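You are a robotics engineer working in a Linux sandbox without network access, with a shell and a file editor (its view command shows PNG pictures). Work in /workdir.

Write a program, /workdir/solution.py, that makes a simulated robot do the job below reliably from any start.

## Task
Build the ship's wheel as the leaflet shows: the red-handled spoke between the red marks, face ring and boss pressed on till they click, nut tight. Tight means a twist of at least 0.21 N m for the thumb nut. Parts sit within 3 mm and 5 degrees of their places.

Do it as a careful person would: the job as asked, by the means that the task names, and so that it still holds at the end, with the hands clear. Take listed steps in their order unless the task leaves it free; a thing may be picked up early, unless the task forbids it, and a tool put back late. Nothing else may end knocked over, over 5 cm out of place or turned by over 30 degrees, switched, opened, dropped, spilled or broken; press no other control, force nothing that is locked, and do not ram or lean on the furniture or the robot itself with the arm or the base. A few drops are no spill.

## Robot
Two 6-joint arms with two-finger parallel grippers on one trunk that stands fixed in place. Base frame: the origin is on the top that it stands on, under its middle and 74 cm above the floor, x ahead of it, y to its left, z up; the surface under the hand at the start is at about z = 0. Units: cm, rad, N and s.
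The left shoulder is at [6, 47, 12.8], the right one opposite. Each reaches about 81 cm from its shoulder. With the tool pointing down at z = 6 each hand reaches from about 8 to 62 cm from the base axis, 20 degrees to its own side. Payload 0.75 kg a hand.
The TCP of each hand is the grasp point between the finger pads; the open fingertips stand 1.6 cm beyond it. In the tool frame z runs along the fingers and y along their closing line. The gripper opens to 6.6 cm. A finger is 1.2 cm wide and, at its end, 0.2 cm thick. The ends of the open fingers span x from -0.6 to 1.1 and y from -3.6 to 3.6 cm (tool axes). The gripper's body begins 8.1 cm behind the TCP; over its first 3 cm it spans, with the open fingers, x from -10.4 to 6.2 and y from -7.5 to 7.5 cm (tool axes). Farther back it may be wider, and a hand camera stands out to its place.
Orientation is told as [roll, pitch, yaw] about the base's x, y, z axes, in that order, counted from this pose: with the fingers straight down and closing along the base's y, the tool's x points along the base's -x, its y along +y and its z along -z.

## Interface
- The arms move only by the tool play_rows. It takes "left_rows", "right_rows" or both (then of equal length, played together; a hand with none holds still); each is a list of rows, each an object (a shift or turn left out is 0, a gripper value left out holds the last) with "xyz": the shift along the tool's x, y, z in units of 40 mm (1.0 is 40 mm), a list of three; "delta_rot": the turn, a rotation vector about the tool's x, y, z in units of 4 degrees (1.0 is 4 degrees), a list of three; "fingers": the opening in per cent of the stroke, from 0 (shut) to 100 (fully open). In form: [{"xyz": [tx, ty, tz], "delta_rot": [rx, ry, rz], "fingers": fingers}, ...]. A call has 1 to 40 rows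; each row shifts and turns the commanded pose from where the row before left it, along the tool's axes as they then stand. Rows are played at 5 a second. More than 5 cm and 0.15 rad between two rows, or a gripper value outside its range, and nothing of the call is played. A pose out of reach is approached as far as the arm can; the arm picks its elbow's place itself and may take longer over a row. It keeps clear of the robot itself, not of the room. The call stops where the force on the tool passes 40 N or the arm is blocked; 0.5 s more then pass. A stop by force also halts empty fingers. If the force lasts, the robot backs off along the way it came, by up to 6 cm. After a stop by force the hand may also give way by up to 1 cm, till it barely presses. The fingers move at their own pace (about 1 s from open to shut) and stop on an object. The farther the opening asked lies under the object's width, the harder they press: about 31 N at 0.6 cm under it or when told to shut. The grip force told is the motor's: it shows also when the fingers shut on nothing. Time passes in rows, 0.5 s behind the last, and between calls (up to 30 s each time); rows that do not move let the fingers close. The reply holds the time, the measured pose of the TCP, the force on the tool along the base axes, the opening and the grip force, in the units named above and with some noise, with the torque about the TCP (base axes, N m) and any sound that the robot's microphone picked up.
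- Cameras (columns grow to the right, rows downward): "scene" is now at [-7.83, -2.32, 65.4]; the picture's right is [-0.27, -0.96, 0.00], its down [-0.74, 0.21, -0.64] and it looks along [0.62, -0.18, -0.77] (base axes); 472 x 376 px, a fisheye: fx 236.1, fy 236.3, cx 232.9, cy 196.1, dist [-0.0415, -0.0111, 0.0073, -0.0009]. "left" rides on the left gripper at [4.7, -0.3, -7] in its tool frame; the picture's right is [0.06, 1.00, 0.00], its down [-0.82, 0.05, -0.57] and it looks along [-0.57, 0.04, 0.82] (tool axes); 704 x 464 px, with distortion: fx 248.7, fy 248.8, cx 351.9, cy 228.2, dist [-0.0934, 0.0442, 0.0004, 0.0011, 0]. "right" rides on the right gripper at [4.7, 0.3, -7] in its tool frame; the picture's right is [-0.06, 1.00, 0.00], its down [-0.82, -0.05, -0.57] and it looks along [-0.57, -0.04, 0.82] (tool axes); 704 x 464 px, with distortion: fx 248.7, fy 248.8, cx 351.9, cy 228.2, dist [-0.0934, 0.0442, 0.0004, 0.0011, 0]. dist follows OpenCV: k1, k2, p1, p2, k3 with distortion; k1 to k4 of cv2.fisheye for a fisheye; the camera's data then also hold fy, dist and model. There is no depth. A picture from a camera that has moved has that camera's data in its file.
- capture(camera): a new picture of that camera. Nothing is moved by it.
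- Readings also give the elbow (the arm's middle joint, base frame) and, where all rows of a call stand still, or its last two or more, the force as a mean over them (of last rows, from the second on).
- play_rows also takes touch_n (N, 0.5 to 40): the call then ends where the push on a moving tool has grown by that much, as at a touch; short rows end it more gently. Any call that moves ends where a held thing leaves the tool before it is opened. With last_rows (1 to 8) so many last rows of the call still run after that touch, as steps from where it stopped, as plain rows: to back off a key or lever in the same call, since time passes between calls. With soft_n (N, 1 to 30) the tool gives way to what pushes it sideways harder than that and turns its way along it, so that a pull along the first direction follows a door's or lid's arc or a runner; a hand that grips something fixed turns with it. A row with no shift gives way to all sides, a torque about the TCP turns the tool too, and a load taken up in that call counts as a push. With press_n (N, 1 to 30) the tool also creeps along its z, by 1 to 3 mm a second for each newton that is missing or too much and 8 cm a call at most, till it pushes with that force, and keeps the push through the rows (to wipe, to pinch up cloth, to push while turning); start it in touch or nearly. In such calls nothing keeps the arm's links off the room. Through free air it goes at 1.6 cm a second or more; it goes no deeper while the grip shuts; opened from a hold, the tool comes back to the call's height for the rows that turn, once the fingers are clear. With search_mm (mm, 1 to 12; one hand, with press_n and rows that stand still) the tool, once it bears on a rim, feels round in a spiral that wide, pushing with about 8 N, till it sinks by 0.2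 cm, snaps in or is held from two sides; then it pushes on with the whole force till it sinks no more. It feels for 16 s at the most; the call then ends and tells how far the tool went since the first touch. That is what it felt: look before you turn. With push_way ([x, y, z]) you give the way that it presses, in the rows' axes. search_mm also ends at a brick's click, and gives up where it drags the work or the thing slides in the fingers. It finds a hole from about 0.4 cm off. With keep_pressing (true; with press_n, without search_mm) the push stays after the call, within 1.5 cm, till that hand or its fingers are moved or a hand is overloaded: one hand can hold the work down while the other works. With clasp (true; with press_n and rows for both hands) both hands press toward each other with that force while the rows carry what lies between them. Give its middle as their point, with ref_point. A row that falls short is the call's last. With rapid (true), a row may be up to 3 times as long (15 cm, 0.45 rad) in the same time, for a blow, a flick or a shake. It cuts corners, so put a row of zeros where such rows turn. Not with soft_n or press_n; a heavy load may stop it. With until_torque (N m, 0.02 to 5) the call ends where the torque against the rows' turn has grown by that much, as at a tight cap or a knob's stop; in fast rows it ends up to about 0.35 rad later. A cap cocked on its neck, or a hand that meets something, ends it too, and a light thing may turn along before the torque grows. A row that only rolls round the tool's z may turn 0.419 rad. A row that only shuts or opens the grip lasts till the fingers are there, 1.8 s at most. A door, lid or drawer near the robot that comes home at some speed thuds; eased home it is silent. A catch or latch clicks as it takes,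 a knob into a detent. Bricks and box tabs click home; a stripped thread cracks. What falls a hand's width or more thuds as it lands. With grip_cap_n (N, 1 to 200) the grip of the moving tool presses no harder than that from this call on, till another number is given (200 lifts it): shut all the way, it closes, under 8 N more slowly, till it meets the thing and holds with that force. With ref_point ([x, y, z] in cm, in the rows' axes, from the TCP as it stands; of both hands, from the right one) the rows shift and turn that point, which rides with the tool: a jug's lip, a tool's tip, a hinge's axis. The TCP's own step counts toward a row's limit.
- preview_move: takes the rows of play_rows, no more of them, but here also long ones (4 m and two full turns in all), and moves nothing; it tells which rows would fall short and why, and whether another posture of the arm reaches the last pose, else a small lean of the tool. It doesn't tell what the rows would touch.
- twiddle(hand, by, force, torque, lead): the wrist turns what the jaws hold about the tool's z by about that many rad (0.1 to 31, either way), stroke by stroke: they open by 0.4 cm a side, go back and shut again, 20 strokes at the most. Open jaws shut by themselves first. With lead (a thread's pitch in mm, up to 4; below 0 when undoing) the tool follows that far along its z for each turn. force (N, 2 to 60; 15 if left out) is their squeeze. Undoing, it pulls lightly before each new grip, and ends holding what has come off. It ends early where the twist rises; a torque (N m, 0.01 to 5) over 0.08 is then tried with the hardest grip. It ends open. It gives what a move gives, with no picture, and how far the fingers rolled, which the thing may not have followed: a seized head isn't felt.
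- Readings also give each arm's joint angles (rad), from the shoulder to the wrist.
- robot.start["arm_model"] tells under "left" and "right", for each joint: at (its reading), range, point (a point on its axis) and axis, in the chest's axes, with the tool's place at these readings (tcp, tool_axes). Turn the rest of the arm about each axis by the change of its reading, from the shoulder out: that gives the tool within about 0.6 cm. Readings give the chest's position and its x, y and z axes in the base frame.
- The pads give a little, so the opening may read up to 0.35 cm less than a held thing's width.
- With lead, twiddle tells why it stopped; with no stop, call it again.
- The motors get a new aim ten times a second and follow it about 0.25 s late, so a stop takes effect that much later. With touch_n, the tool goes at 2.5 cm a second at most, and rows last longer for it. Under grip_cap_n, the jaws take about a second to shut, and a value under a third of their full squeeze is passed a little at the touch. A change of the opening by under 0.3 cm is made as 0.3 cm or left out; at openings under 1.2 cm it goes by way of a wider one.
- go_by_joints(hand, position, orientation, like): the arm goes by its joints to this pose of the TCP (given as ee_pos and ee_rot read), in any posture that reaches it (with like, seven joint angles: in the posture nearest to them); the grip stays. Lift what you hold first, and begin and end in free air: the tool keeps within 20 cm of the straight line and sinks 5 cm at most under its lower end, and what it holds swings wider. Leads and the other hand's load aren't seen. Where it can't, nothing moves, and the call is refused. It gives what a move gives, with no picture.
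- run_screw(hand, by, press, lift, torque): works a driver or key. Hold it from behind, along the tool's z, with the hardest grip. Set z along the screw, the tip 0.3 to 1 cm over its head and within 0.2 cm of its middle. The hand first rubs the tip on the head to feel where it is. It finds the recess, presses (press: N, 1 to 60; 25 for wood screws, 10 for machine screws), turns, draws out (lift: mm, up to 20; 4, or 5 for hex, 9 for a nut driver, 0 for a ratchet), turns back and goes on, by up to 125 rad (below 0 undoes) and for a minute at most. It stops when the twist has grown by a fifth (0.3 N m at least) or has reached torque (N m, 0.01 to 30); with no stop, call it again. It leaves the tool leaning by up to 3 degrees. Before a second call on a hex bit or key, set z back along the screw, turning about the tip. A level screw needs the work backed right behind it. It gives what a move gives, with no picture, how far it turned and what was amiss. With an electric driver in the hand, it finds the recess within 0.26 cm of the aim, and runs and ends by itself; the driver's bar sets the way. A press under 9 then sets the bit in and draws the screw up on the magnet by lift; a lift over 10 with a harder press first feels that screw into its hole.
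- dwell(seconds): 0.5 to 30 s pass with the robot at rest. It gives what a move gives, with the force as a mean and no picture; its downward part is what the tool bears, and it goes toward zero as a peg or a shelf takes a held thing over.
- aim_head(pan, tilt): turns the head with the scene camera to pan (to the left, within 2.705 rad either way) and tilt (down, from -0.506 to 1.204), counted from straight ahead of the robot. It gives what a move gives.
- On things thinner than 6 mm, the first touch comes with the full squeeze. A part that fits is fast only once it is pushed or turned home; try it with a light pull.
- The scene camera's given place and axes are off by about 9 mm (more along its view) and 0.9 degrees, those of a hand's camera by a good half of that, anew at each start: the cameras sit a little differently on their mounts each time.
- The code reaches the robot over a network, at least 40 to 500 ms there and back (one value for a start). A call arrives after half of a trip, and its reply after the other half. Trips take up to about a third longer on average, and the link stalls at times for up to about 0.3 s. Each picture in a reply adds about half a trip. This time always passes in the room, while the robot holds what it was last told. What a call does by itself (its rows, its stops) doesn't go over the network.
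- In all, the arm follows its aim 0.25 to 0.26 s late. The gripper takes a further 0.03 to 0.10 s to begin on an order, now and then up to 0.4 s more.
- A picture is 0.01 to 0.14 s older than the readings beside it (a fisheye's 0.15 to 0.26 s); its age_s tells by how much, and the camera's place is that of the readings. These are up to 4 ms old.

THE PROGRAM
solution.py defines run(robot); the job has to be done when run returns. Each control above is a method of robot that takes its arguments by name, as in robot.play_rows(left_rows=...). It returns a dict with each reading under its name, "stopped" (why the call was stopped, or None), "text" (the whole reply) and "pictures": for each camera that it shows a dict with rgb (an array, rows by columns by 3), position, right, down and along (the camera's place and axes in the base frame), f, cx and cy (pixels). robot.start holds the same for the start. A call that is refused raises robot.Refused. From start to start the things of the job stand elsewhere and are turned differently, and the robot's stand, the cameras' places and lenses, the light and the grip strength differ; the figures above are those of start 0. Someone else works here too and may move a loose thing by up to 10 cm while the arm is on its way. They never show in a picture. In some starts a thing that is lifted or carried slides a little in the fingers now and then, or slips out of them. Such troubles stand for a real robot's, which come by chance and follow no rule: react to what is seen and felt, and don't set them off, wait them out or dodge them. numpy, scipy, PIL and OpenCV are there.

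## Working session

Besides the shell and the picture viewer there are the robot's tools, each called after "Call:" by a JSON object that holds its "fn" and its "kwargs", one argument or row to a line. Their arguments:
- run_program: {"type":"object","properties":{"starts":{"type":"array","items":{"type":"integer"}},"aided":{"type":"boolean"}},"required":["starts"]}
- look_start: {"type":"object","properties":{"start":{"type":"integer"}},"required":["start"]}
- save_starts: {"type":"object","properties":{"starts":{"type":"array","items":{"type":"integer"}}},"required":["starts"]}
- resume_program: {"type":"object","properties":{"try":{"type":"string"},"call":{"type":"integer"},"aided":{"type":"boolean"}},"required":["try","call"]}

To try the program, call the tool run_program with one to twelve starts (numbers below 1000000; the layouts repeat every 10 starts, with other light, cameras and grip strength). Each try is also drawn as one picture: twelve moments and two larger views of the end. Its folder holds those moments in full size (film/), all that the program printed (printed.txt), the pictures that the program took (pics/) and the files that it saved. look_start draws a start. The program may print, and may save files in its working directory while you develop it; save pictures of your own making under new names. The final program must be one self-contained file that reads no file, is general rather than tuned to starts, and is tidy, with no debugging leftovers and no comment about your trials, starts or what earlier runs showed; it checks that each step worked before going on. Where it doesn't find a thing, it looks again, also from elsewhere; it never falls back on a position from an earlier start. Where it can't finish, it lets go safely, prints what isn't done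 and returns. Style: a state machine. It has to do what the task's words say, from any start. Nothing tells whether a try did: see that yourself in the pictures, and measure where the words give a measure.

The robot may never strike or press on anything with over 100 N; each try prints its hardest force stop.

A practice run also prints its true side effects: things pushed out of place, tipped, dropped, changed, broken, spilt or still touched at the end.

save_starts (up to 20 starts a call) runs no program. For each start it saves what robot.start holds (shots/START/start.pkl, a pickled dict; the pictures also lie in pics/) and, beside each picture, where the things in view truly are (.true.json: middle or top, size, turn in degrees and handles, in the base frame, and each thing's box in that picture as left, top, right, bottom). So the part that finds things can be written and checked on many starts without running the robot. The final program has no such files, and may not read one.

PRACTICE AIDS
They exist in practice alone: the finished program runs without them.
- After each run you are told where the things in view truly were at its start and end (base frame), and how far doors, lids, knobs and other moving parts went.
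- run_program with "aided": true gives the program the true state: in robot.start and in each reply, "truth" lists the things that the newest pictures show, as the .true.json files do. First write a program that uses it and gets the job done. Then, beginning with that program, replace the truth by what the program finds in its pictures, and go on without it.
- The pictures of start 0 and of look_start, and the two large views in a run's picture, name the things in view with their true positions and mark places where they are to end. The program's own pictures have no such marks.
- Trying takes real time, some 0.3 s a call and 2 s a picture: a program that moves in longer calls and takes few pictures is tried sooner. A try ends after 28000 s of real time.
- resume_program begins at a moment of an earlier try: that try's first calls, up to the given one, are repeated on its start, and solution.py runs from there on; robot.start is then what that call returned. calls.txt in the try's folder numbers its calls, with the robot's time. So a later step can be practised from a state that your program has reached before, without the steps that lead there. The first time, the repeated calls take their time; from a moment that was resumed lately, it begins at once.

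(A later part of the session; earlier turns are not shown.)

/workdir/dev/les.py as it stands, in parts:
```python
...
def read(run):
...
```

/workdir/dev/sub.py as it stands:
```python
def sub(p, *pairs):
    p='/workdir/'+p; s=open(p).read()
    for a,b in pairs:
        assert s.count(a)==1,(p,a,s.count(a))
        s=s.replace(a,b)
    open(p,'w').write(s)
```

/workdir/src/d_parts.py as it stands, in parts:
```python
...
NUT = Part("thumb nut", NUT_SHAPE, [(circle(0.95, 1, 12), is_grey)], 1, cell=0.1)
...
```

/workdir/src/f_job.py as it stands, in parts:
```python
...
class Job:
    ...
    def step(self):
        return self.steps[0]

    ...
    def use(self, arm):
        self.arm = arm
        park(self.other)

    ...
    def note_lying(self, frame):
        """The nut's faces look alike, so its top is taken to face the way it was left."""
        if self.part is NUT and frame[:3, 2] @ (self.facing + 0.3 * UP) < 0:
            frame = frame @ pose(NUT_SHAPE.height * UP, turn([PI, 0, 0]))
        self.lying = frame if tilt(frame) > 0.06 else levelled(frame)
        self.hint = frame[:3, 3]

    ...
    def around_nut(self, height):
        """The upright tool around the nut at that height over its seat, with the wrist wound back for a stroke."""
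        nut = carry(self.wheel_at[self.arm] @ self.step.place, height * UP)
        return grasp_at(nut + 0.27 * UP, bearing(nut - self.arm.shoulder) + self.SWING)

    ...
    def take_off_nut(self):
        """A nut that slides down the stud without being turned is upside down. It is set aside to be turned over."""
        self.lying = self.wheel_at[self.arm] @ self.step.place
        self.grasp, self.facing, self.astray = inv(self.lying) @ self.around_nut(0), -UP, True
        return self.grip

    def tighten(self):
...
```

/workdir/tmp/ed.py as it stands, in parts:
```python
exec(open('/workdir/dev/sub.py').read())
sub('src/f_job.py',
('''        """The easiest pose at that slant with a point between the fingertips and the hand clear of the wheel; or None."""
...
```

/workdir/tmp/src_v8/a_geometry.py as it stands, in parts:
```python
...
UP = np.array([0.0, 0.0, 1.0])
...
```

Call:
{"fn": "run_program", "kwargs": {
  "starts": [121,122,124,127],
  "aided": true
}}

```text
start 121: the program ran to its end; ended at 710 s after 645 calls; force stops 0; side effects: none; picture: runs/047_start121/film.png
truly, at the start (base frame, cm): wheel back middle [24.8, 1.0, 3.1], turned 76.0 degrees; red handled spoke middle [37.0, 30.9, 2.3], turned -91.0 degrees; spoke middle [37.0, 27.1, 2.3], turned -91.0 degrees; spoke middle [36.9, 23.3, 2.3], turned -91.0 degrees; spoke middle [37.4, 49.9, 2.3], turned -91.0 degrees; spoke middle [37.3, 46.1, 2.3], turned -91.0 degrees; spoke middle [37.3, 42.3, 2.3], turned -91.0 degrees; spoke middle [37.2, 38.5, 2.3], turned -91.0 degrees; spoke middle [37.1, 34.7, 2.3], turned -91.0 degrees; hub plate middle [31.7, -29.7, 1.4], turned -92.0 degrees; face ring middle [31.7, -29.7, 2.2], turned -92.0 degrees; thumb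 nut middle [35.6, -46.4, 1.4], turned 76.0 degrees; red boss middle [28.2, -45.6, 1.8], turned -32.0 degrees; wheel parts board middle [31.6, -33.7, 0.8], turned -92.0 degrees; wheel parts board middle [36.6, 36.7, 1.3], turned -91.0 degrees; leaflet middle [58.9, -8.4, 13.3], turned -86.0 degrees
truly, at the end (base frame, cm): wheel back middle [24.8, 1.5, 3.1], turned 85.0 degrees; red handled spoke middle [37.0, 30.9, 2.3], turned -91.0 degrees; spoke middle [37.0, 27.1, 2.3], turned -91.0 degrees; spoke middle [36.9, 23.3, 2.3], turned -91.0 degrees; spoke middle [37.4, 49.9, 2.3], turned -91.0 degrees; spoke middle [37.3, 46.1, 2.3], turned -91.0 degrees; spoke middle [37.3, 42.3, 2.3], turned -91.0 degrees; spoke middle [37.2, 38.5, 2.3], turned -91.0 degrees; spoke middle [37.1, 34.7, 2.3], turned -91.0 degrees; hub plate middle [24.8, 1.5, 3.9], turned -95.0 degrees; face ring middle [24.8, 1.5, 4.0], turned -95.0 degrees; thumb nut middle [24.9, 1.5, 4.9], turned -50.0 degrees; red boss middle [28.2, -45.5, 1.8], turned -32.0 degrees; wheel parts board middle [31.6, -33.6, 0.8], turned -91.0 degrees; wheel parts board middle [36.6, 36.7, 1.3], turned -91.0 degrees; leaflet middle [58.9, -8.4, 13.3], turned -86.0 degrees
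{'name': 'wheel parts board', 'centre': [31.6, -33.7, 0.8], 'size': [31.0, 24.0, 1.6], 'yaw': -92.0, 'tilt': 0, 'foot_top_z': [0.0, 1.6]}
Setback with the face ring: the sightings of the wheel don't agree.
TIP thumb nut 1 from [([35.6, -46.4, 1.4], 0)]
  plan thumb nut 82 [ 31.  -26.6   1.4] [([30.3, -27.2, 2.4], 90)]
  WRONG WAY
Setback with the thumb nut: it had tumbled.
  plan thumb nut 0 [ 36.5 -46.1   0.4] [([35.4, -46.6, 1.4], 180)]
  take off [([24.9, 1.6, 4.9], 180)]
  plan thumb nut 176 [25.6  2.   4.5] [([24.9, 1.5, 4.9], 180)]
Setback with the thumb nut: it is out of reach.
  plan thumb nut 175 [25.6  2.   4.3] [([24.9, 1.5, 4.9], 180)]
Setback with the thumb nut: it is out of reach.
  plan thumb nut 175 [25.7  2.   4.2] [([24.9, 1.5, 4.9], 180)]
Setback with the thumb nut: it is out of reach.
  plan thumb nut 175 [25.6  2.   4.3] [([24.9, 1.5, 4.9], 180)]
Setback with the thumb nut: it is out of reach.
  plan thumb nut 175 [25.6  2.   4.2] [([24.9, 1.5, 4.9], 180)]
Setback with the thumb nut: it is out of reach.
  plan thumb nut 174 [25.6  2.   4.3] [([24.9, 1.5, 4.9], 180)]
Setback with the thumb nut: it is out of reach.
  plan thumb nut 174 [25.6  2.   4.4] [([24.9, 1.5, 4.9], 180)]
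Setback with the thumb nut: it is out of reach.
Not done: thumb nut, boss.

start 122: the program ran to its end; ended at 704 s after 547 calls; force stops 0; side effects: none; picture: runs/047_start122/film.png
truly, at the start (base frame, cm): wheel back middle [29.7, 1.7, 3.1], turned -31.0 degrees; red handled spoke middle [35.9, 30.9, 2.3], turned -93.0 degrees; spoke middle [35.7, 27.1, 2.3], turned -93.0 degrees; spoke middle [35.5, 23.3, 2.3], turned -93.0 degrees; spoke middle [36.9, 49.9, 2.3], turned -93.0 degrees; spoke middle [36.7, 46.1, 2.3], turned -93.0 degrees; spoke middle [36.5, 42.3, 2.3], turned -93.0 degrees; spoke middle [36.3, 38.5, 2.3], turned -93.0 degrees; spoke middle [36.1, 34.7, 2.3], turned -93.0 degrees; hub plate middle [29.5, -29.3, 1.4], turned -76.0 degrees; face ring middle [29.5, -29.3, 2.2], turned -76.0 degrees; thumb nut middle [37.7, -43.3, 1.4], turned -76.0 degrees; red boss middle [29.0, -45.5, 1.8], turned -76.0 degrees; leaflet middle [60.4, 3.5, 13.3], turned -91.0 degrees; wheel parts board middle [35.6, 36.7, 1.3], turned -93.0 degrees; wheel parts board middle [30.5, -33.2, 0.8], turned -76.0 degrees
truly, at the end (base frame, cm): wheel back middle [29.7, 1.7, 3.1], turned -31.0 degrees; red handled spoke middle [35.9, 30.9, 2.3], turned -93.0 degrees; spoke middle [35.7, 27.1, 2.3], turned -93.0 degrees; spoke middle [35.5, 23.3, 2.3], turned -93.0 degrees; spoke middle [36.9, 49.9, 2.3], turned -93.0 degrees; spoke middle [36.7, 46.1, 2.3], turned -93.0 degrees; spoke middle [36.5, 42.3, 2.3], turned -93.0 degrees; spoke middle [36.3, 38.5, 2.3], turned -93.0 degrees; spoke middle [36.1, 34.7, 2.3], turned -93.0 degrees; hub plate middle [29.7, 1.7, 3.9], turned -77.0 degrees; face ring middle [29.7, 1.7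, 4.0], turned -121.0 degrees; thumb nut middle [29.6, 1.6, 4.9], turned -16.0 degrees; red boss middle [28.9, -45.5, 1.8], turned -76.0 degrees; wheel parts board middle [30.4, -33.2, 0.8], turned -76.0 degrees; wheel parts board middle [35.6, 36.7, 1.3], turned -93.0 degrees; leaflet middle [60.4, 3.5, 13.3], turned -91.0 degrees
{'name': 'wheel parts board', 'centre': [30.5, -33.2, 0.8], 'size': [31.0, 24.0, 1.6], 'yaw': -76.0, 'tilt': 0, 'foot_top_z': [0.0, 1.6]}
TIP thumb nut 1 from [([39.6, -37.9, 1.4], 1)]
  plan thumb nut 3 [ 34.4 -34.3   0.4] [([33.8, -34.6, 1.4], 180)]
Setback with the thumb nut: something is in the way of the fingers.
  plan thumb nut 0 [ 34.4 -34.1   0.9] [([33.8, -34.6, 1.4], 180)]
  take off [([29.7, 1.6, 4.9], 180)]
  plan thumb nut 179 [30.5 -4.5  2.3] [([29.6, 1.6, 4.9], 180)]
Setback with the thumb nut: it is not where it was.
  plan thumb nut 178 [29.7  2.1  5. ] [([29.6, 1.6, 4.9], 180)]
Setback with the thumb nut: it is out of reach.
  plan thumb nut 175 [30.   2.1  4.3] [([29.6, 1.6, 4.9], 180)]
Setback with the thumb nut: it is out of reach.
  plan thumb nut 176 [29.9  2.1  4.3] [([29.6, 1.6, 4.9], 180)]
Setback with the thumb nut: it is out of reach.
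  plan thumb nut 175 [30.   2.1  4.3] [([29.6, 1.6, 4.9], 180)]
Setback with the thumb nut: it is out of reach.
  plan thumb nut 175 [29.9  2.1  4.3] [([29.6, 1.6, 4.9], 180)]
Setback with the thumb nut: it is out of reach.
  plan thumb nut 175 [30.   2.2  4.3] [([29.6, 1.6, 4.9], 180)]
Setback with the thumb nut: it is out of reach.
Not done: thumb nut, boss.

start 124: the program ran to its end; ended at 779 s after 614 calls; force stops 0; side effects: none; picture: runs/047_start124/film.png
truly, at the start (base frame, cm): wheel back middle [25.2, 8.2, 3.1], turned 86.0 degrees; red handled spoke middle [30.3, 31.1, 2.3], turned -90.0 degrees; spoke middle [30.3, 27.3, 2.3], turned -90.0 degrees; spoke middle [30.3, 23.5, 2.3], turned -90.0 degrees; spoke middle [30.4, 50.1, 2.3], turned -90.0 degrees; spoke middle [30.4, 46.3, 2.3], turned -90.0 degrees; spoke middle [30.4, 42.5, 2.3], turned -90.0 degrees; spoke middle [30.3, 38.7, 2.3], turned -90.0 degrees; spoke middle [30.3, 34.9, 2.3], turned -90.0 degrees; hub plate middle [32.1, -21.4, 1.4], turned -82.0 degrees; face ring middle [32.1, -21.4, 2.2], turned -82.0 degrees; thumb nut middle [39.6, -38.9, 1.4], turned 140.0 degrees; red boss middle [32.0, -38.7, 1.8], turned 98.0 degrees; leaflet middle [60.3, 5.8, 13.3], turned -93.0 degrees; wheel parts board middle [29.8, 36.9, 1.3], turned -90.0 degrees; wheel parts board middle [32.7, -25.3, 0.8], turned -82.0 degrees
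truly, at the end (base frame, cm): wheel back middle [23.0, 8.1, 3.1], turned 88.0 degrees; red handled spoke middle [30.3, 31.1, 2.3], turned -90.0 degrees; spoke middle [30.3, 27.3, 2.3], turned -90.0 degrees; spoke middle [30.3, 23.5, 2.3], turned -90.0 degrees; spoke middle [30.4, 50.1, 2.3], turned -90.0 degrees; spoke middle [30.4, 46.3, 2.3], turned -90.0 degrees; spoke middle [30.4, 42.5, 2.3], turned -90.0 degrees; spoke middle [30.3, 38.7, 2.3], turned -90.0 degrees; spoke middle [30.3, 34.9, 2.3], turned -90.0 degrees; hub plate middle [23.0, 8.1, 3.9], turned -84.0 degrees; face ring middle [23.0, 8.1, 4.0], turned -92.0 degrees; thumb nut middle [23.0, 8.2, 4.9], turned 157.0 degrees; red boss middle [32.0, -38.7, 1.8], turned 98.0 degrees; wheel parts board middle [29.8, 36.9, 1.3], turned -90.0 degrees; wheel parts board middle [32.8, -25.3, 0.8], turned -81.0 degrees; leaflet middle [60.3, 5.8, 13.3], turned -93.0 degrees
{'name': 'wheel parts board', 'centre': [32.7, -25.3, 0.8], 'size': [31.0, 24.0, 1.6], 'yaw': -82.0, 'tilt': 0, 'foot_top_z': [0.0, 1.6]}
Setback with the face ring: the sightings of the wheel don't agree.
TIP thumb nut 1 from [([39.6, -38.9, 1.4], 0)]
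  plan thumb nut 96 [ 39.6 -46.6   1.9] [([38.5, -46.8, 1.5], 90)]
  WRONG WAY
Setback with the thumb nut: it had tumbled.
  plan thumb nut 0 [ 39.8 -38.3   0.6] [([39.5, -38.8, 1.4], 180)]
  take off [([23.0, 8.1, 4.9], 180)]
  plan thumb nut 179 [23.9  8.7  4.9] [([23.0, 8.2, 4.9], 180)]
Setback with the thumb nut: it is out of reach.
  plan thumb nut 169 [23.9  8.6  4.9] [([23.0, 8.2, 4.9], 180)]
Setback with the thumb nut: it is out of reach.
  plan thumb nut 169 [23.9  8.6  4.9] [([23.0, 8.2, 4.9], 180)]
Setback with the thumb nut: it is out of reach.
  plan thumb nut 179 [23.9  8.6  4.8] [([23.0, 8.2, 4.9], 180)]
Setback with the thumb nut: it is out of reach.
  plan thumb nut 178 [24.   8.6  4.9] [([23.0, 8.2, 4.9], 180)]
Setback with the thumb nut: it is out of reach.
  plan thumb nut 179 [24.   8.6  4.9] [([23.0, 8.2, 4.9], 180)]
Setback with the thumb nut: it is out of reach.
  plan thumb nut 179 [23.9  8.6  5. ] [([23.0, 8.2, 4.9], 180)]
Setback with the thumb nut: it is out of reach.
Not done: thumb nut, boss.

start 127: the program ran to its end; ended at 1302 s after 1067 calls; force stops 0; side effects: none; picture: runs/047_start127/film.png
truly, at the start (base frame, cm): wheel back middle [26.4, 1.5, 3.1], turned -19.0 degrees; red handled spoke middle [27.7, 32.4, 2.3], turned -98.0 degrees; spoke middle [27.2, 28.6, 2.3], turned -98.0 degrees; spoke middle [26.6, 24.9, 2.3], turned -98.0 degrees; spoke middle [30.4, 51.2, 2.3], turned -98.0 degrees; spoke middle [29.9, 47.4, 2.3], turned -98.0 degrees; spoke middle [29.3, 43.7, 2.3], turned -98.0 degrees; spoke middle [28.8, 39.9, 2.3], turned -98.0 degrees; spoke middle [28.3, 36.1, 2.3], turned -98.0 degrees; hub plate middle [23.7, -44.7, 1.4], turned 66.0 degrees; face ring middle [34.3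, -27.2, 2.2], turned -87.0 degrees; thumb nut middle [39.7, -42.4, 1.4], turned -87.0 degrees; red boss middle [32.1, -41.2, 1.8], turned -132.0 degrees; wheel parts board middle [34.6, -31.2, 0.8], turned -87.0 degrees; leaflet middle [60.1, 1.2, 13.3], turned -91.0 degrees; wheel parts board middle [28.0, 38.2, 1.3], turned -98.0 degrees
truly, at the end (base frame, cm): wheel back middle [26.3, 1.3, 3.1], turned -19.0 degrees; red handled spoke middle [27.7, 32.4, 2.3], turned -98.0 degrees; spoke middle [27.2, 28.6, 2.3], turned -98.0 degrees; spoke middle [26.6, 24.9, 2.3], turned -98.0 degrees; spoke middle [30.4, 51.2, 2.3], turned -98.0 degrees; spoke middle [29.9, 47.4, 2.3], turned -98.0 degrees; spoke middle [29.3, 43.7, 2.3], turned -98.0 degrees; spoke middle [28.8, 39.9, 2.3], turned -98.0 degrees; spoke middle [28.3, 36.1, 2.3], turned -98.0 degrees; hub plate middle [26.4, 1.3, 3.9], turned 78.0 degrees; face ring middle [26.3, 1.3, 4.0], turned -19.0 degrees; thumb nut middle [26.3, 1.3, 4.8], turned 0.0 degrees; red boss middle [26.3, 1.3, 6.3], turned 85.0 degrees; wheel parts board middle [28.0, 38.2, 1.3], turned -98.0 degrees; wheel parts board middle [34.7, -31.2, 0.8], turned -87.0 degrees
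truly, parts that move: left small pail handle turns from 0 (shut) to 266 (open) degrees: -0 at the start, -0 to -0 on the way, -0 at the end
{'name': 'wheel parts board', 'centre': [34.6, -31.2, 0.8], 'size': [31.0, 24.0, 1.6], 'yaw': -87.0, 'tilt': 0, 'foot_top_z': [0.0, 1.6]}
TIP thumb nut 1 from [([39.7, -42.4, 1.4], 0)]
  plan thumb nut 93 [ 31.2 -31.9   2.8] [([30.9, -31.5, 2.4], 90)]
  WRONG WAY
Setback with the thumb nut: it had tumbled.
  plan thumb nut 0 [ 40.6 -42.7   0.4] [([39.6, -42.4, 1.4], 180)]
  take off [([26.4, 1.5, 4.9], 180)]
  plan thumb nut 178 [ 40.6 -42.7   1.3] [([39.6, -42.4, 1.4], 180)]
Setback with the thumb nut: it had tumbled.
  plan thumb nut 87 [ 40.8 -42.6   2. ] [([40.0, -42.8, 2.4], 90)]
Setback with the thumb nut: it had tumbled.
  plan thumb nut 0 [ 40.5 -42.8   0.3] [([39.5, -42.5, 1.4], 0)]
TIP boss 1 from [([32.1, -41.2, 1.8], 0)]
  plan boss 176 [ 28.1 -35.8   1.9] [([27.1, -35.5, 1.8], 180)]
Setback with the boss: it had tumbled.
  plan boss 90 [ 33.2 -41.2  -0.1] [([32.4, -41.6, 2.2], 90)]
  WRONG WAY
Setback with the boss: it had tumbled.
  plan boss 178 [ 32.3 -41.6   2. ] [([31.3, -41.3, 1.8], 180)]
Setback with the boss: it had tumbled.
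  plan boss 89 [ 33.1 -41.3  -0. ] [([32.4, -41.7, 2.2], 90)]
Setback with the boss: it had tumbled.
  plan boss 0 [ 32.4 -41.6   0. ] [([31.5, -41.3, 1.8], 0)]
The wheel is built.
```

```bash
cd /workdir && for s in 121 122 124 127; do echo == $s; grep -n -A14 "== take_off_nut" runs/047_start$s/log.txt | cut -c1-200; done
```

```text
== 121
152:[497 539 v50] == take_off_nut thumb nut 2 left
153-[497 539 v50] == grip thumb nut 2 left
154-[505 547 v50] gripped 2.81 [-0.2 -0.4  1.2  0.1 -0.  -0.1]
155-[507 549 v50] == set_aside thumb nut 2 left
156-[523 563 v50] == survey thumb nut 2 left
157-[531 571 v51] wheel 0.736 705 [-0.5 -0.6 -0.8 -0.4  0.1 -0.3] T[24.8, 1.5, 3.1] 85/0
158-[531 571 v51] in place? face ring 0.748 453 [-0.1 -0.1  0.1  0.3 -0.3  0.1] T[0.0, 0.0, 4.0] -95/0
159-[531 571 v51] in place? hub plate 0.722 284 [ 1.2  0.7  3.   1.9 -3.5  0. ] T[0.0, 0.0, 3.9] -95/0
160-[536 578 v52] wheel 0.783 683 [ 0.3  0.2  0.3  0.1 -0.   0.2] T[24.8, 1.5, 3.1] 85/0
161-[536 578 v52] in place? hub plate 0.703 279 [ 0.6 -0.   0.9 -1.9 -0.1 -0. ] T[0.0, 0.0, 3.9] -95/0
162-[541 586 v53] wheel 0.745 697 [-0.4 -0.1 -0.2  0.3 -0.1 -0.1] T[24.8, 1.5, 3.1] 85/0
163-[541 586 v53] in place? hub plate 0.723 274 [ 1.   1.   1.9  2.1 -2.  -0. ] T[0.0, 0.0, 3.9] -95/0
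164-[546 595 v54] wheel 0.797 694 [-0.   0.2  0.5 -0.2  0.5  0.1] T[24.8, 1.5, 3.1] 85/0
165-[546 595 v54] in place? hub plate 0.737 274 [ 0.1  0.2  2.1 -1.6  1.7 -0. ] T[0.0, 0.0, 3.9] -95/0
166-[546 595 v54] == make_room thumb nut 2 left
== 122
154:[413 530 v49] == take_off_nut thumb nut 2 left
155-[413 530 v49] == grip thumb nut 2 left
156-[421 540 v49] gripped 2.86 [-0.6 -0.1  1.3 -0.1 -0.  -0.1]
157-[423 542 v49] == set_aside thumb nut 2 left
158-[440 561 v49] == survey thumb nut 2 left
159-[448 570 v50] wheel 0.755 714 [-0.3 -0.2 -0.8 -0.   0.  -0.1] T[29.7, 1.7, 3.1] -31/0
160-[448 570 v50] in place? face ring 0.727 461 [ 0.1  0.   0.1 -0.1  0.1  0. ] T[0.0, 0.0, 4.0] -121/0
161-[448 570 v50] in place? hub plate 0.672 287 [-0.2 -0.4 -1.9  0.7  2.3  0. ] T[0.0, 0.0, 3.9] -77/0
162-[448 570 v50] == make_room thumb nut 2 left
163-[448 570 v50] == find_part thumb nut 2 left
164-[458 585 v51] found [(0.81, [30.0, 2.2, 3.5]), (0.55, [30.5, -4.5, 1.3])]
165-[458 585 v51] == plan_grasp thumb nut 2 right
166-[458 585 v51] == turn_up thumb nut 2 right
167-[463 593 v52] tumbled 0.536 138 [31.125 -7.222  1.632] 1.55 104.358 [{'name': 'thumb nut', 'centre': [29.6, 1.6, 4.9], 'size': [3.0, 3.0, 1.0], 'yaw': -16.0, 'tilt': 180, 'foot_top_z': [4.4, 5.4]}
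168-[463 593 v52] !! TROUBLE it is not where it was
== 124
161:[487 621 v54] == take_off_nut thumb nut 2 left
162-[487 621 v54] == grip thumb nut 2 left
163-[495 631 v54] gripped 2.88 [ 0.2  0.5  0.8  0.2 -0.   0. ]
164-[497 633 v54] == set_aside thumb nut 2 left
165-[513 650 v54] == survey thumb nut 2 left
166-[521 660 v55] wheel 0.78 718 [ 0.1  0.6 -0.5  0.1  0.4 -0. ] T[23.0, 8.1, 3.1] 88/0
167-[521 660 v55] in place? face ring 0.765 464 [-0.   0.   0.1 -0.  -0.1  0. ] T[0.0, 0.0, 4.0] -92/0
168-[521 660 v55] in place? hub plate 0.638 257 [ 0.  -0.1  0.1  0.  -0.   0. ] T[0.0, 0.0, 3.9] -84/0
169-[521 660 v55] == make_room thumb nut 2 left
170-[521 660 v55] == find_part thumb nut 2 left
171-[527 666 v56] found [(0.93, [23.9, 8.7, 3.9])]
172-[527 666 v56] == plan_grasp thumb nut 2 left
173-[527 666 v56] == turn_up thumb nut 2 left
174-[532 673 v57] tumbled 0.853 143 [23.901  8.553  5.242] 3.115 -107.172 [{'name': 'thumb nut', 'centre': [23.0, 8.2, 4.9], 'size': [3.0, 3.0, 1.0], 'yaw': 157.0, 'tilt': 180, 'foot_top_z': [4.4, 5.4
175-[532 673 v57] !! TROUBLE it is out of reach
== 127
138:[427 506 v43] == take_off_nut thumb nut 2 right
139-[427 506 v43] == grip thumb nut 2 right
140-[437 516 v43] gripped 2.82 [ 0.4 -0.7  0.7  0.  -0.1 -0. ]
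141-[439 518 v43] == set_aside thumb nut 2 right
142-[459 541 v43] == survey thumb nut 2 right
143-[467 552 v44] wheel 0.785 722 [-0.1 -0.4 -0.8 -0.1  0.3  0.2] T[26.4, 1.5, 3.1] -19/0
144-[467 552 v44] in place? face ring 0.797 459 [-0.   0.   0.1 -0.1 -0.1 -0. ] T[0.0, 0.0, 4.0] -19/0
145-[467 552 v44] in place? hub plate 0.641 295 [-0.1 -0.2  0.1  0.  -0.   0. ] T[0.1, 0.0, 3.9] 78/0
146-[467 552 v44] == make_room thumb nut 2 right
147-[467 552 v44] == find_part thumb nut 2 right
148-[473 561 v45] found [(1.0, [40.6, -42.7, 0.3])]
149-[473 561 v45] == plan_grasp thumb nut 2 right
150-[473 561 v45] == turn_up thumb nut 2 right
151-[479 567 v46] tumbled 0.874 143 [ 40.602 -42.568   1.77 ] 3.12 -159.25 [{'name': 'thumb nut', 'centre': [39.6, -42.4, 1.4], 'size': [3.0, 3.0, 1.0], 'yaw': -43.0, 'tilt': 180, 'foot_top_z': [0.9, 
152-[479 567 v46] turn up 0.67 -0.9 [ 39.674 -42.572   1.947] [ 0.621  0.    -0.784] [ 40.385 -42.032   2.795] [ 0.392 -0.678 -0.622]
```

```bash
cd /workdir && for s in 121 124; do grep -n -B12 -A3 "don't agree" runs/047_start$s/log.txt | cut -c1-220; done; grep -n -B8 -A3 "in the way" runs/047_start122/log.txt | cut -c1-220
```

```text
1-[0 0 v0] == find_wheel face ring 4 right
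2-[0 0 v0] == calibrate face ring 4 right
3-[17 21 v3] calibration right [-0.     0.029 -0.068  1.471 -4.177 -0.515] [-0.    -0.     0.003  0.     0.     0.    25.717  1.498  2.868] [0. 0. 0. 0. 0. 0.]
4-[17 21 v3] sighting right 0.868 [25.717  1.497  0.002]
5-[22 28 v4] calibration right [ 0.     0.045  0.06   1.916 -3.402 -4.027] [ 0.005 -0.012 -0.027 -0.     0.     0.    25.299  1.328  2.928] [0.011 0.015 0.034 0.001 0.001 0.003]
6-[22 28 v4] sighting right 0.898 [25.293  1.342  0.03 ]
7-[28 34 v5] calibration right [ 0.539  0.159 -0.14   1.929 -3.406 -4.103] [ 0.039 -0.058 -0.033  0.002  0.    -0.    24.773  1.632  2.943] [3.531 2.362 0.031 0.002 0.002 0.014]
8:[28 34 v5] !! TROUBLE the sightings of the wheel don't agree
9-[29 34 v5]    truth [([17.4, 6.3, 3.1], 78.0, 0), ([31.7, -29.7, 2.2], -92.0, 0)]
10-[29 34 v5] == recover face ring 4 right
11-[34 40 v5] == find_wheel face ring 4 right
1-[0 0 v0] == find_wheel face ring 4 right
2-[0 0 v0] == calibrate face ring 4 right
3-[17 24 v3] calibration right [ 0.    -0.14  -0.107  1.753 -0.631  0.12 ] [ 0.     0.    -0.001  0.     0.     0.    24.821  8.435  3.115] [0. 0. 0. 0. 0. 0.]
4-[17 24 v3] sighting right 0.875 [24.821  8.434 -0.001]
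5-[22 32 v4] calibration right [ 0.    -0.154 -0.036  1.551 -1.075  1.282] [ 0.004  0.006 -0.002 -0.001  0.     0.    25.081  8.49   3.092] [0.008 0.004 0.006 0.    0.    0.001]
6-[22 32 v4] sighting right 0.834 [25.089  8.486  0.003]
7-[27 38 v5] calibration right [ 0.367 -0.379  0.392  1.754 -1.27   1.066] [ 0.011 -0.033 -0.049 -0.001 -0.001 -0.001 24.51   8.575  3.102] [2.015 0.031 0.011 0.002 0.003 0.001]
8:[27 38 v5] !! TROUBLE the sightings of the wheel don't agree
9-[28 38 v5]    truth [([19.8, 8.5, 3.1], 86.0, 0), ([32.1, -21.4, 2.2], -82.0, 0)]
10-[28 38 v5] == recover face ring 4 right
11-[31 43 v5] == find_wheel face ring 4 right
103-[308 393 v36] == find_part thumb nut 2 right
104-[314 402 v37] found [(1.0, [34.4, -34.3, 0.4])]
105-[314 402 v37] == plan_grasp thumb nut 2 right
106-[314 402 v37] grasp right 0.108 [ 0.036 -0.05  -0.998] 0.061
107-[314 402 v37] == approach thumb nut 2 right
108-[321 414 v38] lying 0.915 141 [ 34.374 -34.243   1.063] [ 0.2 -0.4  6.6 -0.7 -2.6 -0. ]
109-[324 417 v39] lying 0.872 141 [ 34.34  -34.207   1.018] [ 0.5  0.1 -0.4 -1.1 -0.1 -0. ]
110-[324 417 v39] == grip thumb nut 2 right
111:[331 426 v39] !! TROUBLE something is in the way of the fingers
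112-[332 426 v39]    truth [([29.7, 1.7, 3.1], -31.0, 0), ([33.8, -34.6, 1.4], -16.0, 180)]
113-[332 426 v39] == recover thumb nut 2 right
114-[339 433 v39] == survey thumb nut 2 right
```

```bash
cd /workdir && python3 - <<'E'
exec(open('/workdir/dev/sub.py').read())
sub('src/f_job.py',
("""        self.lying = self.wheel_at[self.arm] @ self.step.place
        self.grasp, self.facing, self.astray = inv(self.lying) @ self.around_nut(0), -UP, True
        return self.grip
""","""        self.use(min(self.arms, key=lambda arm: norm(self.origin[:3, 3] - arm.shoulder)))
        self.lying, self.facing, self.astray, self.plans = self.wheel_at[self.arm] @ self.step.place, -UP, True, 0
        return self.plan_grasp
"""),
("""        if self.part is NUT and frame[:3, 2] @ (self.facing + 0.3 * UP) < 0:""",
"""        if self.part is NUT and not self.astray and frame[:3, 2] @ (self.facing + 0.3 * UP) < 0:"""))
E
echo "NUTS, BOSSES = (1,), ()" > dev/saved.py; python3 build.py saved.py tip.py; sed -n '/def plan_grasp/,/return self.turn_up/p' src/f_job.py
```

```text
2057 lines
    def plan_grasp(self):
        """Chooses the arm and the grasp that serve both for taking and for placing; one that has failed costs more."""
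        if self.part in TUMBLED and tilt(self.lying) > 1:
            return self.turn_up
```

Call:
{"fn": "run_program", "kwargs": {
  "starts": [121,122,124,129],
  "aided": true
}}

```text
start 121: the program ran to its end; ended at 1029 s after 825 calls; force stops 0; side effects: none; picture: runs/048_start121/film.png
truly, at the start (base frame, cm): wheel back middle [24.8, 1.0, 3.1], turned 76.0 degrees; red handled spoke middle [37.0, 30.9, 2.3], turned -91.0 degrees; spoke middle [37.0, 27.1, 2.3], turned -91.0 degrees; spoke middle [36.9, 23.3, 2.3], turned -91.0 degrees; spoke middle [37.4, 49.9, 2.3], turned -91.0 degrees; spoke middle [37.3, 46.1, 2.3], turned -91.0 degrees; spoke middle [37.3, 42.3, 2.3], turned -91.0 degrees; spoke middle [37.2, 38.5, 2.3], turned -91.0 degrees; spoke middle [37.1, 34.7, 2.3], turned -91.0 degrees; hub plate middle [31.7, -29.7, 1.4], turned -92.0 degrees; face ring middle [31.7, -29.7, 2.2], turned -92.0 degrees; thumb nut middle [35.6, -46.4, 1.4], turned 76.0 degrees; red boss middle [28.2, -45.6, 1.8], turned -32.0 degrees; wheel parts board middle [31.6, -33.7, 0.8], turned -92.0 degrees; wheel parts board middle [36.6, 36.7, 1.3], turned -91.0 degrees; leaflet middle [58.9, -8.4, 13.3], turned -86.0 degrees
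truly, at the end (base frame, cm): wheel back middle [24.8, 0.9, 3.1], turned 76.0 degrees; red handled spoke middle [37.0, 30.9, 2.3], turned -91.0 degrees; spoke middle [37.0, 27.1, 2.3], turned -91.0 degrees; spoke middle [36.9, 23.3, 2.3], turned -91.0 degrees; spoke middle [37.4, 49.9, 2.3], turned -91.0 degrees; spoke middle [37.3, 46.1, 2.3], turned -91.0 degrees; spoke middle [37.3, 42.3, 2.3], turned -91.0 degrees; spoke middle [37.2, 38.5, 2.3], turned -91.0 degrees; spoke middle [37.1, 34.7, 2.3], turned -91.0 degrees; hub plate middle [24.8, 0.9, 3.9], turned -74.0 degrees; face ring middle [24.8, 0.9, 4.0], turned -104.0 degrees; thumb nut middle [24.8, 0.9, 4.8], turned -102.0 degrees; red boss middle [24.8, 0.9, 6.3], turned -15.0 degrees; wheel parts board middle [31.6, -33.6, 0.8], turned -91.0 degrees; wheel parts board middle [36.6, 36.7, 1.3], turned -91.0 degrees; leaflet middle [58.9, -8.4, 13.3], turned -86.0 degrees
truly, parts that move: left small pail handle turns from 0 (shut) to 266 (open) degrees: -0 at the start, -0 to -0 on the way, -0 at the end
{'name': 'wheel parts board', 'centre': [31.6, -33.7, 0.8], 'size': [31.0, 24.0, 1.6], 'yaw': -92.0, 'tilt': 0, 'foot_top_z': [0.0, 1.6]}
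TIP thumb nut 1 from [([35.6, -46.4, 1.4], 0)]
  plan thumb nut 82 [ 30.8 -26.8   1.5] [([30.2, -27.2, 2.4], 90)]
  WRONG WAY
Setback with the thumb nut: it had tumbled.
  plan thumb nut 0 [ 36.8 -45.8   0.3] [([35.6, -46.2, 1.4], 180)]
  take off [([24.7, 1.0, 4.9], 180)]
  plan thumb nut 0 [25.4  1.4  4.4] [([24.7, 1.0, 4.9], 180)]
  plan thumb nut 177 [ 36.7 -46.    1.3] [([35.6, -46.5, 1.4], 180)]
Setback with the thumb nut: it had tumbled.
  plan thumb nut 100 [ 15.5 -41.9   1. ] [([35.8, -46.2, 2.4], 90)]
Setback with the thumb nut: it is out of reach.
  plan thumb nut 81 [ 37.4 -45.9   1. ] [([35.8, -46.2, 2.4], 90)]
Setback with the thumb nut: it had tumbled.
  plan thumb nut 0 [ 36.4 -46.3   0.4] [([35.2, -46.6, 1.4], 0)]
  plan boss 0 [ 29.4 -45.5  -0.3] [([28.3, -45.5, 1.8], 0)]
The wheel is built.

start 122: the program ran to its end; ended at 1668 s after 1101 calls; force stops 0; side effects: none; picture: runs/048_start122/film.png
truly, at the start (base frame, cm): wheel back middle [29.7, 1.7, 3.1], turned -31.0 degrees; red handled spoke middle [35.9, 30.9, 2.3], turned -93.0 degrees; spoke middle [35.7, 27.1, 2.3], turned -93.0 degrees; spoke middle [35.5, 23.3, 2.3], turned -93.0 degrees; spoke middle [36.9, 49.9, 2.3], turned -93.0 degrees; spoke middle [36.7, 46.1, 2.3], turned -93.0 degrees; spoke middle [36.5, 42.3, 2.3], turned -93.0 degrees; spoke middle [36.3, 38.5, 2.3], turned -93.0 degrees; spoke middle [36.1, 34.7, 2.3], turned -93.0 degrees; hub plate middle [29.5, -29.3, 1.4], turned -76.0 degrees; face ring middle [29.5, -29.3, 2.2], turned -76.0 degrees; thumb nut middle [37.7, -43.3, 1.4], turned -76.0 degrees; red boss middle [29.0, -45.5, 1.8], turned -76.0 degrees; leaflet middle [60.4, 3.5, 13.3], turned -91.0 degrees; wheel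 parts board middle [35.6, 36.7, 1.3], turned -93.0 degrees; wheel parts board middle [30.5, -33.2, 0.8], turned -76.0 degrees
truly, at the end (base frame, cm): wheel back middle [29.7, 1.6, 3.1], turned -31.0 degrees; red handled spoke middle [35.9, 30.9, 2.3], turned -93.0 degrees; spoke middle [35.7, 27.1, 2.3], turned -93.0 degrees; spoke middle [35.5, 23.3, 2.3], turned -93.0 degrees; spoke middle [36.9, 49.9, 2.3], turned -93.0 degrees; spoke middle [36.7, 46.1, 2.3], turned -93.0 degrees; spoke middle [36.5, 42.3, 2.3], turned -93.0 degrees; spoke middle [36.3, 38.5, 2.3], turned -93.0 degrees; spoke middle [36.1, 34.7, 2.3], turned -93.0 degrees; hub plate middle [29.7, 1.7, 3.9], turned -78.0 degrees; face ring middle [29.7, 1.6, 4.0], turned -121.0 degrees; thumb nut middle [29.7, 1.6, 4.8], turned 14.0 degrees; red boss middle [29.7, 1.6, 6.3], turned -47.0 degrees; wheel parts board middle [35.6, 36.7, 1.3], turned -93.0 degrees; wheel parts board middle [30.7, -33.2, 0.8], turned -76.0 degrees; leaflet middle [60.4, 3.5, 13.3], turned -91.0 degrees
truly, parts that move: left small pail handle turns from 0 (shut) to 266 (open) degrees: -0 at the start, -0 to -0 on the way, -0 at the end
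{'name': 'wheel parts board', 'centre': [30.5, -33.2, 0.8], 'size': [31.0, 24.0, 1.6], 'yaw': -76.0, 'tilt': 0, 'foot_top_z': [0.0, 1.6]}
TIP thumb nut 1 from [([37.7, -43.3, 1.4], 0)]
  plan thumb nut 0 [ 34.5 -34.    0.4] [([34.0, -34.4, 1.4], 180)]
  take off [([29.6, 1.6, 4.9], 180)]
  plan thumb nut 0 [29.8  2.   4.2] [([29.6, 1.6, 4.9], 180)]
  plan thumb nut 178 [ 38.2 -42.5   1.6] [([37.6, -43.2, 1.4], 180)]
Setback with the thumb nut: it had tumbled.
  plan thumb nut 88 [ 38.6 -42.2   1.9] [([38.1, -43.2, 2.4], 90)]
  WRONG WAY
Setback with the thumb nut: it had tumbled.
  plan thumb nut 0 [ 38.2 -42.3   0.7] [([37.5, -43.0, 1.4], 180)]
  take off [([29.6, 1.6, 4.9], 180)]
  plan thumb nut 1 [29.8  2.   4. ] [([29.6, 1.6, 4.9], 180)]
  plan thumb nut 178 [ 38.3 -42.6   1.7] [([37.7, -43.2, 1.4], 180)]
Setback with the thumb nut: it had tumbled.
  plan thumb nut 88 [ 38.6 -42.2   2. ] [([38.1, -43.2, 2.4], 90)]
Setback with the thumb nut: it had tumbled.
  plan thumb nut 0 [ 38.  -42.4   0.7] [([37.4, -43.0, 1.4], 0)]
  plan boss 0 [ 29.8 -45.4  -0.1] [([29.1, -45.5, 1.8], 0)]
Setback with the boss: it doesn't click.
Setback with the thumb nut: it has left its slot.
  plan thumb nut 0 [34.6 -3.3  0.5] [([29.7, 1.6, 4.8], 0)]
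  plan thumb nut 21 [ 25.9 -15.    4.6] [([29.7, 1.6, 4.8], 0)]
Setback with the thumb nut: it is not where it was.
  plan thumb nut 78 [ 15.8 -41.1   1.6] [([29.7, 1.6, 4.8], 0)]
Setback with the thumb nut: it is out of reach.
  plan thumb nut 89 [ 11.1 -38.4   2.6] [([29.7, 1.6, 4.8], 0)]
Setback with the thumb nut: it is out of reach.
Not done: thumb nut, boss.

start 124: the program ran to its end; ended at 1197 s after 816 calls; force stops 0; side effects: none; picture: runs/048_start124/film.png
truly, at the start (base frame, cm): wheel back middle [25.2, 8.2, 3.1], turned 86.0 degrees; red handled spoke middle [30.3, 31.1, 2.3], turned -90.0 degrees; spoke middle [30.3, 27.3, 2.3], turned -90.0 degrees; spoke middle [30.3, 23.5, 2.3], turned -90.0 degrees; spoke middle [30.4, 50.1, 2.3], turned -90.0 degrees; spoke middle [30.4, 46.3, 2.3], turned -90.0 degrees; spoke middle [30.4, 42.5, 2.3], turned -90.0 degrees; spoke middle [30.3, 38.7, 2.3], turned -90.0 degrees; spoke middle [30.3, 34.9, 2.3], turned -90.0 degrees; hub plate middle [32.1, -21.4, 1.4], turned -82.0 degrees; face ring middle [32.1, -21.4, 2.2], turned -82.0 degrees; thumb nut middle [39.6, -38.9, 1.4], turned 140.0 degrees; red boss middle [32.0, -38.7, 1.8], turned 98.0 degrees; leaflet middle [60.3, 5.8, 13.3], turned -93.0 degrees; wheel parts board middle [29.8, 36.9, 1.3], turned -90.0 degrees; wheel parts board middle [32.7, -25.3, 0.8], turned -82.0 degrees
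truly, at the end (base frame, cm): wheel back middle [25.0, 8.3, 3.1], turned 86.0 degrees; red handled spoke middle [30.3, 31.1, 2.3], turned -90.0 degrees; spoke middle [30.3, 27.3, 2.3], turned -90.0 degrees; spoke middle [30.3, 23.5, 2.3], turned -90.0 degrees; spoke middle [30.4, 50.1, 2.3], turned -90.0 degrees; spoke middle [30.4, 46.3, 2.3], turned -90.0 degrees; spoke middle [30.4, 42.5, 2.3], turned -90.0 degrees; spoke middle [30.3, 38.7, 2.3], turned -90.0 degrees; spoke middle [30.3, 34.9, 2.3], turned -90.0 degrees; hub plate middle [25.0, 8.4, 3.9], turned -86.0 degrees; face ring middle [25.0, 8.3, 4.0], turned -94.0 degrees; thumb nut middle [25.0, 8.3, 4.8], turned 132.0 degrees; red boss middle [25.0, 8.3, 6.3], turned 128.0 degrees; wheel parts board middle [29.8, 36.9, 1.3], turned -90.0 degrees; wheel parts board middle [32.8, -25.3, 0.8], turned -81.0 degrees; leaflet middle [60.3, 5.8, 13.3], turned -93.0 degrees
{'name': 'wheel parts board', 'centre': [32.7, -25.3, 0.8], 'size': [31.0, 24.0, 1.6], 'yaw': -82.0, 'tilt': 0, 'foot_top_z': [0.0, 1.6]}
TIP thumb nut 1 from [([39.6, -38.9, 1.4], 0)]
  plan thumb nut 95 [ 39.1 -45.6   1.9] [([38.4, -46.7, 1.5], 90)]
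  WRONG WAY
Setback with the thumb nut: it had tumbled.
  plan thumb nut 0 [ 39.7 -38.5   0.7] [([39.3, -38.9, 1.4], 180)]
  take off [([25.1, 8.2, 4.9], 180)]
  plan thumb nut 0 [25.1  8.5  4.4] [([25.1, 8.2, 4.9], 180)]
  plan thumb nut 179 [ 40.  -38.4   1.7] [([39.6, -38.9, 1.4], 180)]
Setback with the thumb nut: it had tumbled.
  plan thumb nut 87 [ 40.  -39.5   0.8] [([40.8, -38.6, 2.4], 90)]
Setback with the thumb nut: it is not where it was.
  plan thumb nut 84 [ 40.8 -38.    1.3] [([40.8, -38.6, 2.4], 90)]
Setback with the thumb nut: it had tumbled.
  plan thumb nut 0 [ 39.7 -38.5   0.6] [([39.3, -38.9, 1.4], 0)]
  plan boss 0 [ 32.5 -38.4  -0.2] [([32.1, -38.7, 1.8], 0)]
The wheel is built.

start 129: the program ran to its end; ended at 961 s after 794 calls; force stops 0; side effects: none; picture: runs/048_start129/film.png
truly, at the start (base frame, cm): wheel back middle [25.5, 0.2, 3.1], turned 33.0 degrees; red handled spoke middle [29.8, 32.6, 2.3], turned -102.0 degrees; spoke middle [29.0, 28.8, 2.3], turned -102.0 degrees; spoke middle [28.2, 25.1, 2.3], turned -102.0 degrees; spoke middle [33.7, 51.1, 2.3], turned -102.0 degrees; spoke middle [32.9, 47.4, 2.3], turned -102.0 degrees; spoke middle [32.2, 43.7, 2.3], turned -102.0 degrees; spoke middle [31.4, 40.0, 2.3], turned -102.0 degrees; spoke middle [30.6, 36.3, 2.3], turned -102.0 degrees; hub plate middle [29.2, -32.1, 1.4], turned -89.0 degrees; face ring middle [28.7, -33.0, 2.2], turned -3.0 degrees; thumb nut middle [34.0, -47.6, 1.4], turned -89.0 degrees; red boss middle [25.0, -47.7, 1.8], turned -89.0 degrees; wheel parts board middle [29.3, -36.1, 0.8], turned -89.0 degrees; leaflet middle [59.9, 7.2, 13.3], turned -87.0 degrees; wheel parts board middle [30.4, 38.3, 1.3],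 turned -102.0 degrees
truly, at the end (base frame, cm): wheel back middle [25.5, 0.0, 3.1], turned 33.0 degrees; red handled spoke middle [29.8, 32.6, 2.3], turned -102.0 degrees; spoke middle [29.0, 28.8, 2.3], turned -102.0 degrees; spoke middle [28.2, 25.1, 2.3], turned -102.0 degrees; spoke middle [33.7, 51.1, 2.3], turned -102.0 degrees; spoke middle [32.9, 47.4, 2.3], turned -102.0 degrees; spoke middle [32.2, 43.7, 2.3], turned -102.0 degrees; spoke middle [31.4, 40.0, 2.3], turned -102.0 degrees; spoke middle [30.6, 36.3, 2.3], turned -102.0 degrees; hub plate middle [25.4, 0.0, 3.9], turned -85.0 degrees; face ring middle [25.5, 0.0, 4.0], turned -57.0 degrees; thumb nut middle [25.5, 0.0, 4.8], turned 5.0 degrees; red boss middle [25.5, 0.0, 6.3], turned -57.0 degrees; wheel parts board middle [29.4, -36.2, 0.8], turned -89.0 degrees; wheel parts board middle [30.4, 38.3, 1.3], turned -102.0 degrees; leaflet middle [59.9, 7.2, 13.3], turned -87.0 degrees
{'name': 'wheel parts board', 'centre': [29.3, -36.1, 0.8], 'size': [31.0, 24.0, 1.6], 'yaw': -89.0, 'tilt': 0, 'foot_top_z': [0.0, 1.6]}
TIP thumb nut 1 from [([34.0, -47.6, 1.4], 0)]
  plan thumb nut 96 [ 33.6 -34.8   3.1] [([33.6, -34.2, 2.4], 90)]
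  WRONG WAY
Setback with the thumb nut: it had tumbled.
  plan thumb nut 3 [ 33.5 -47.7   0.2] [([33.8, -47.6, 1.4], 180)]
  take off [([25.5, 0.1, 4.9], 180)]
  plan thumb nut 0 [24.9  0.2  4.4] [([25.5, 0.1, 4.9], 180)]
  plan thumb nut 176 [ 33.6 -47.6   1.3] [([34.0, -47.6, 1.4], 180)]
Setback with the thumb nut: it had tumbled.
  plan thumb nut 89 [ 33.7 -48.    1.7] [([34.4, -47.4, 2.4], 90)]
Setback with the thumb nut: it had tumbled.
  plan thumb nut 3 [ 33.4 -47.8   0.2] [([33.7, -47.7, 1.4], 0)]
  plan thumb nut 15 [ 33.4 -47.3   0.7] [([33.7, -47.7, 1.4], 0)]
  plan thumb nut 0 [ 33.4 -47.6   0.9] [([33.7, -47.7, 1.4], 0)]
  plan boss 0 [ 24.5 -48.    0.2] [([25.1, -47.8, 1.8], 0)]
The wheel is built.
```

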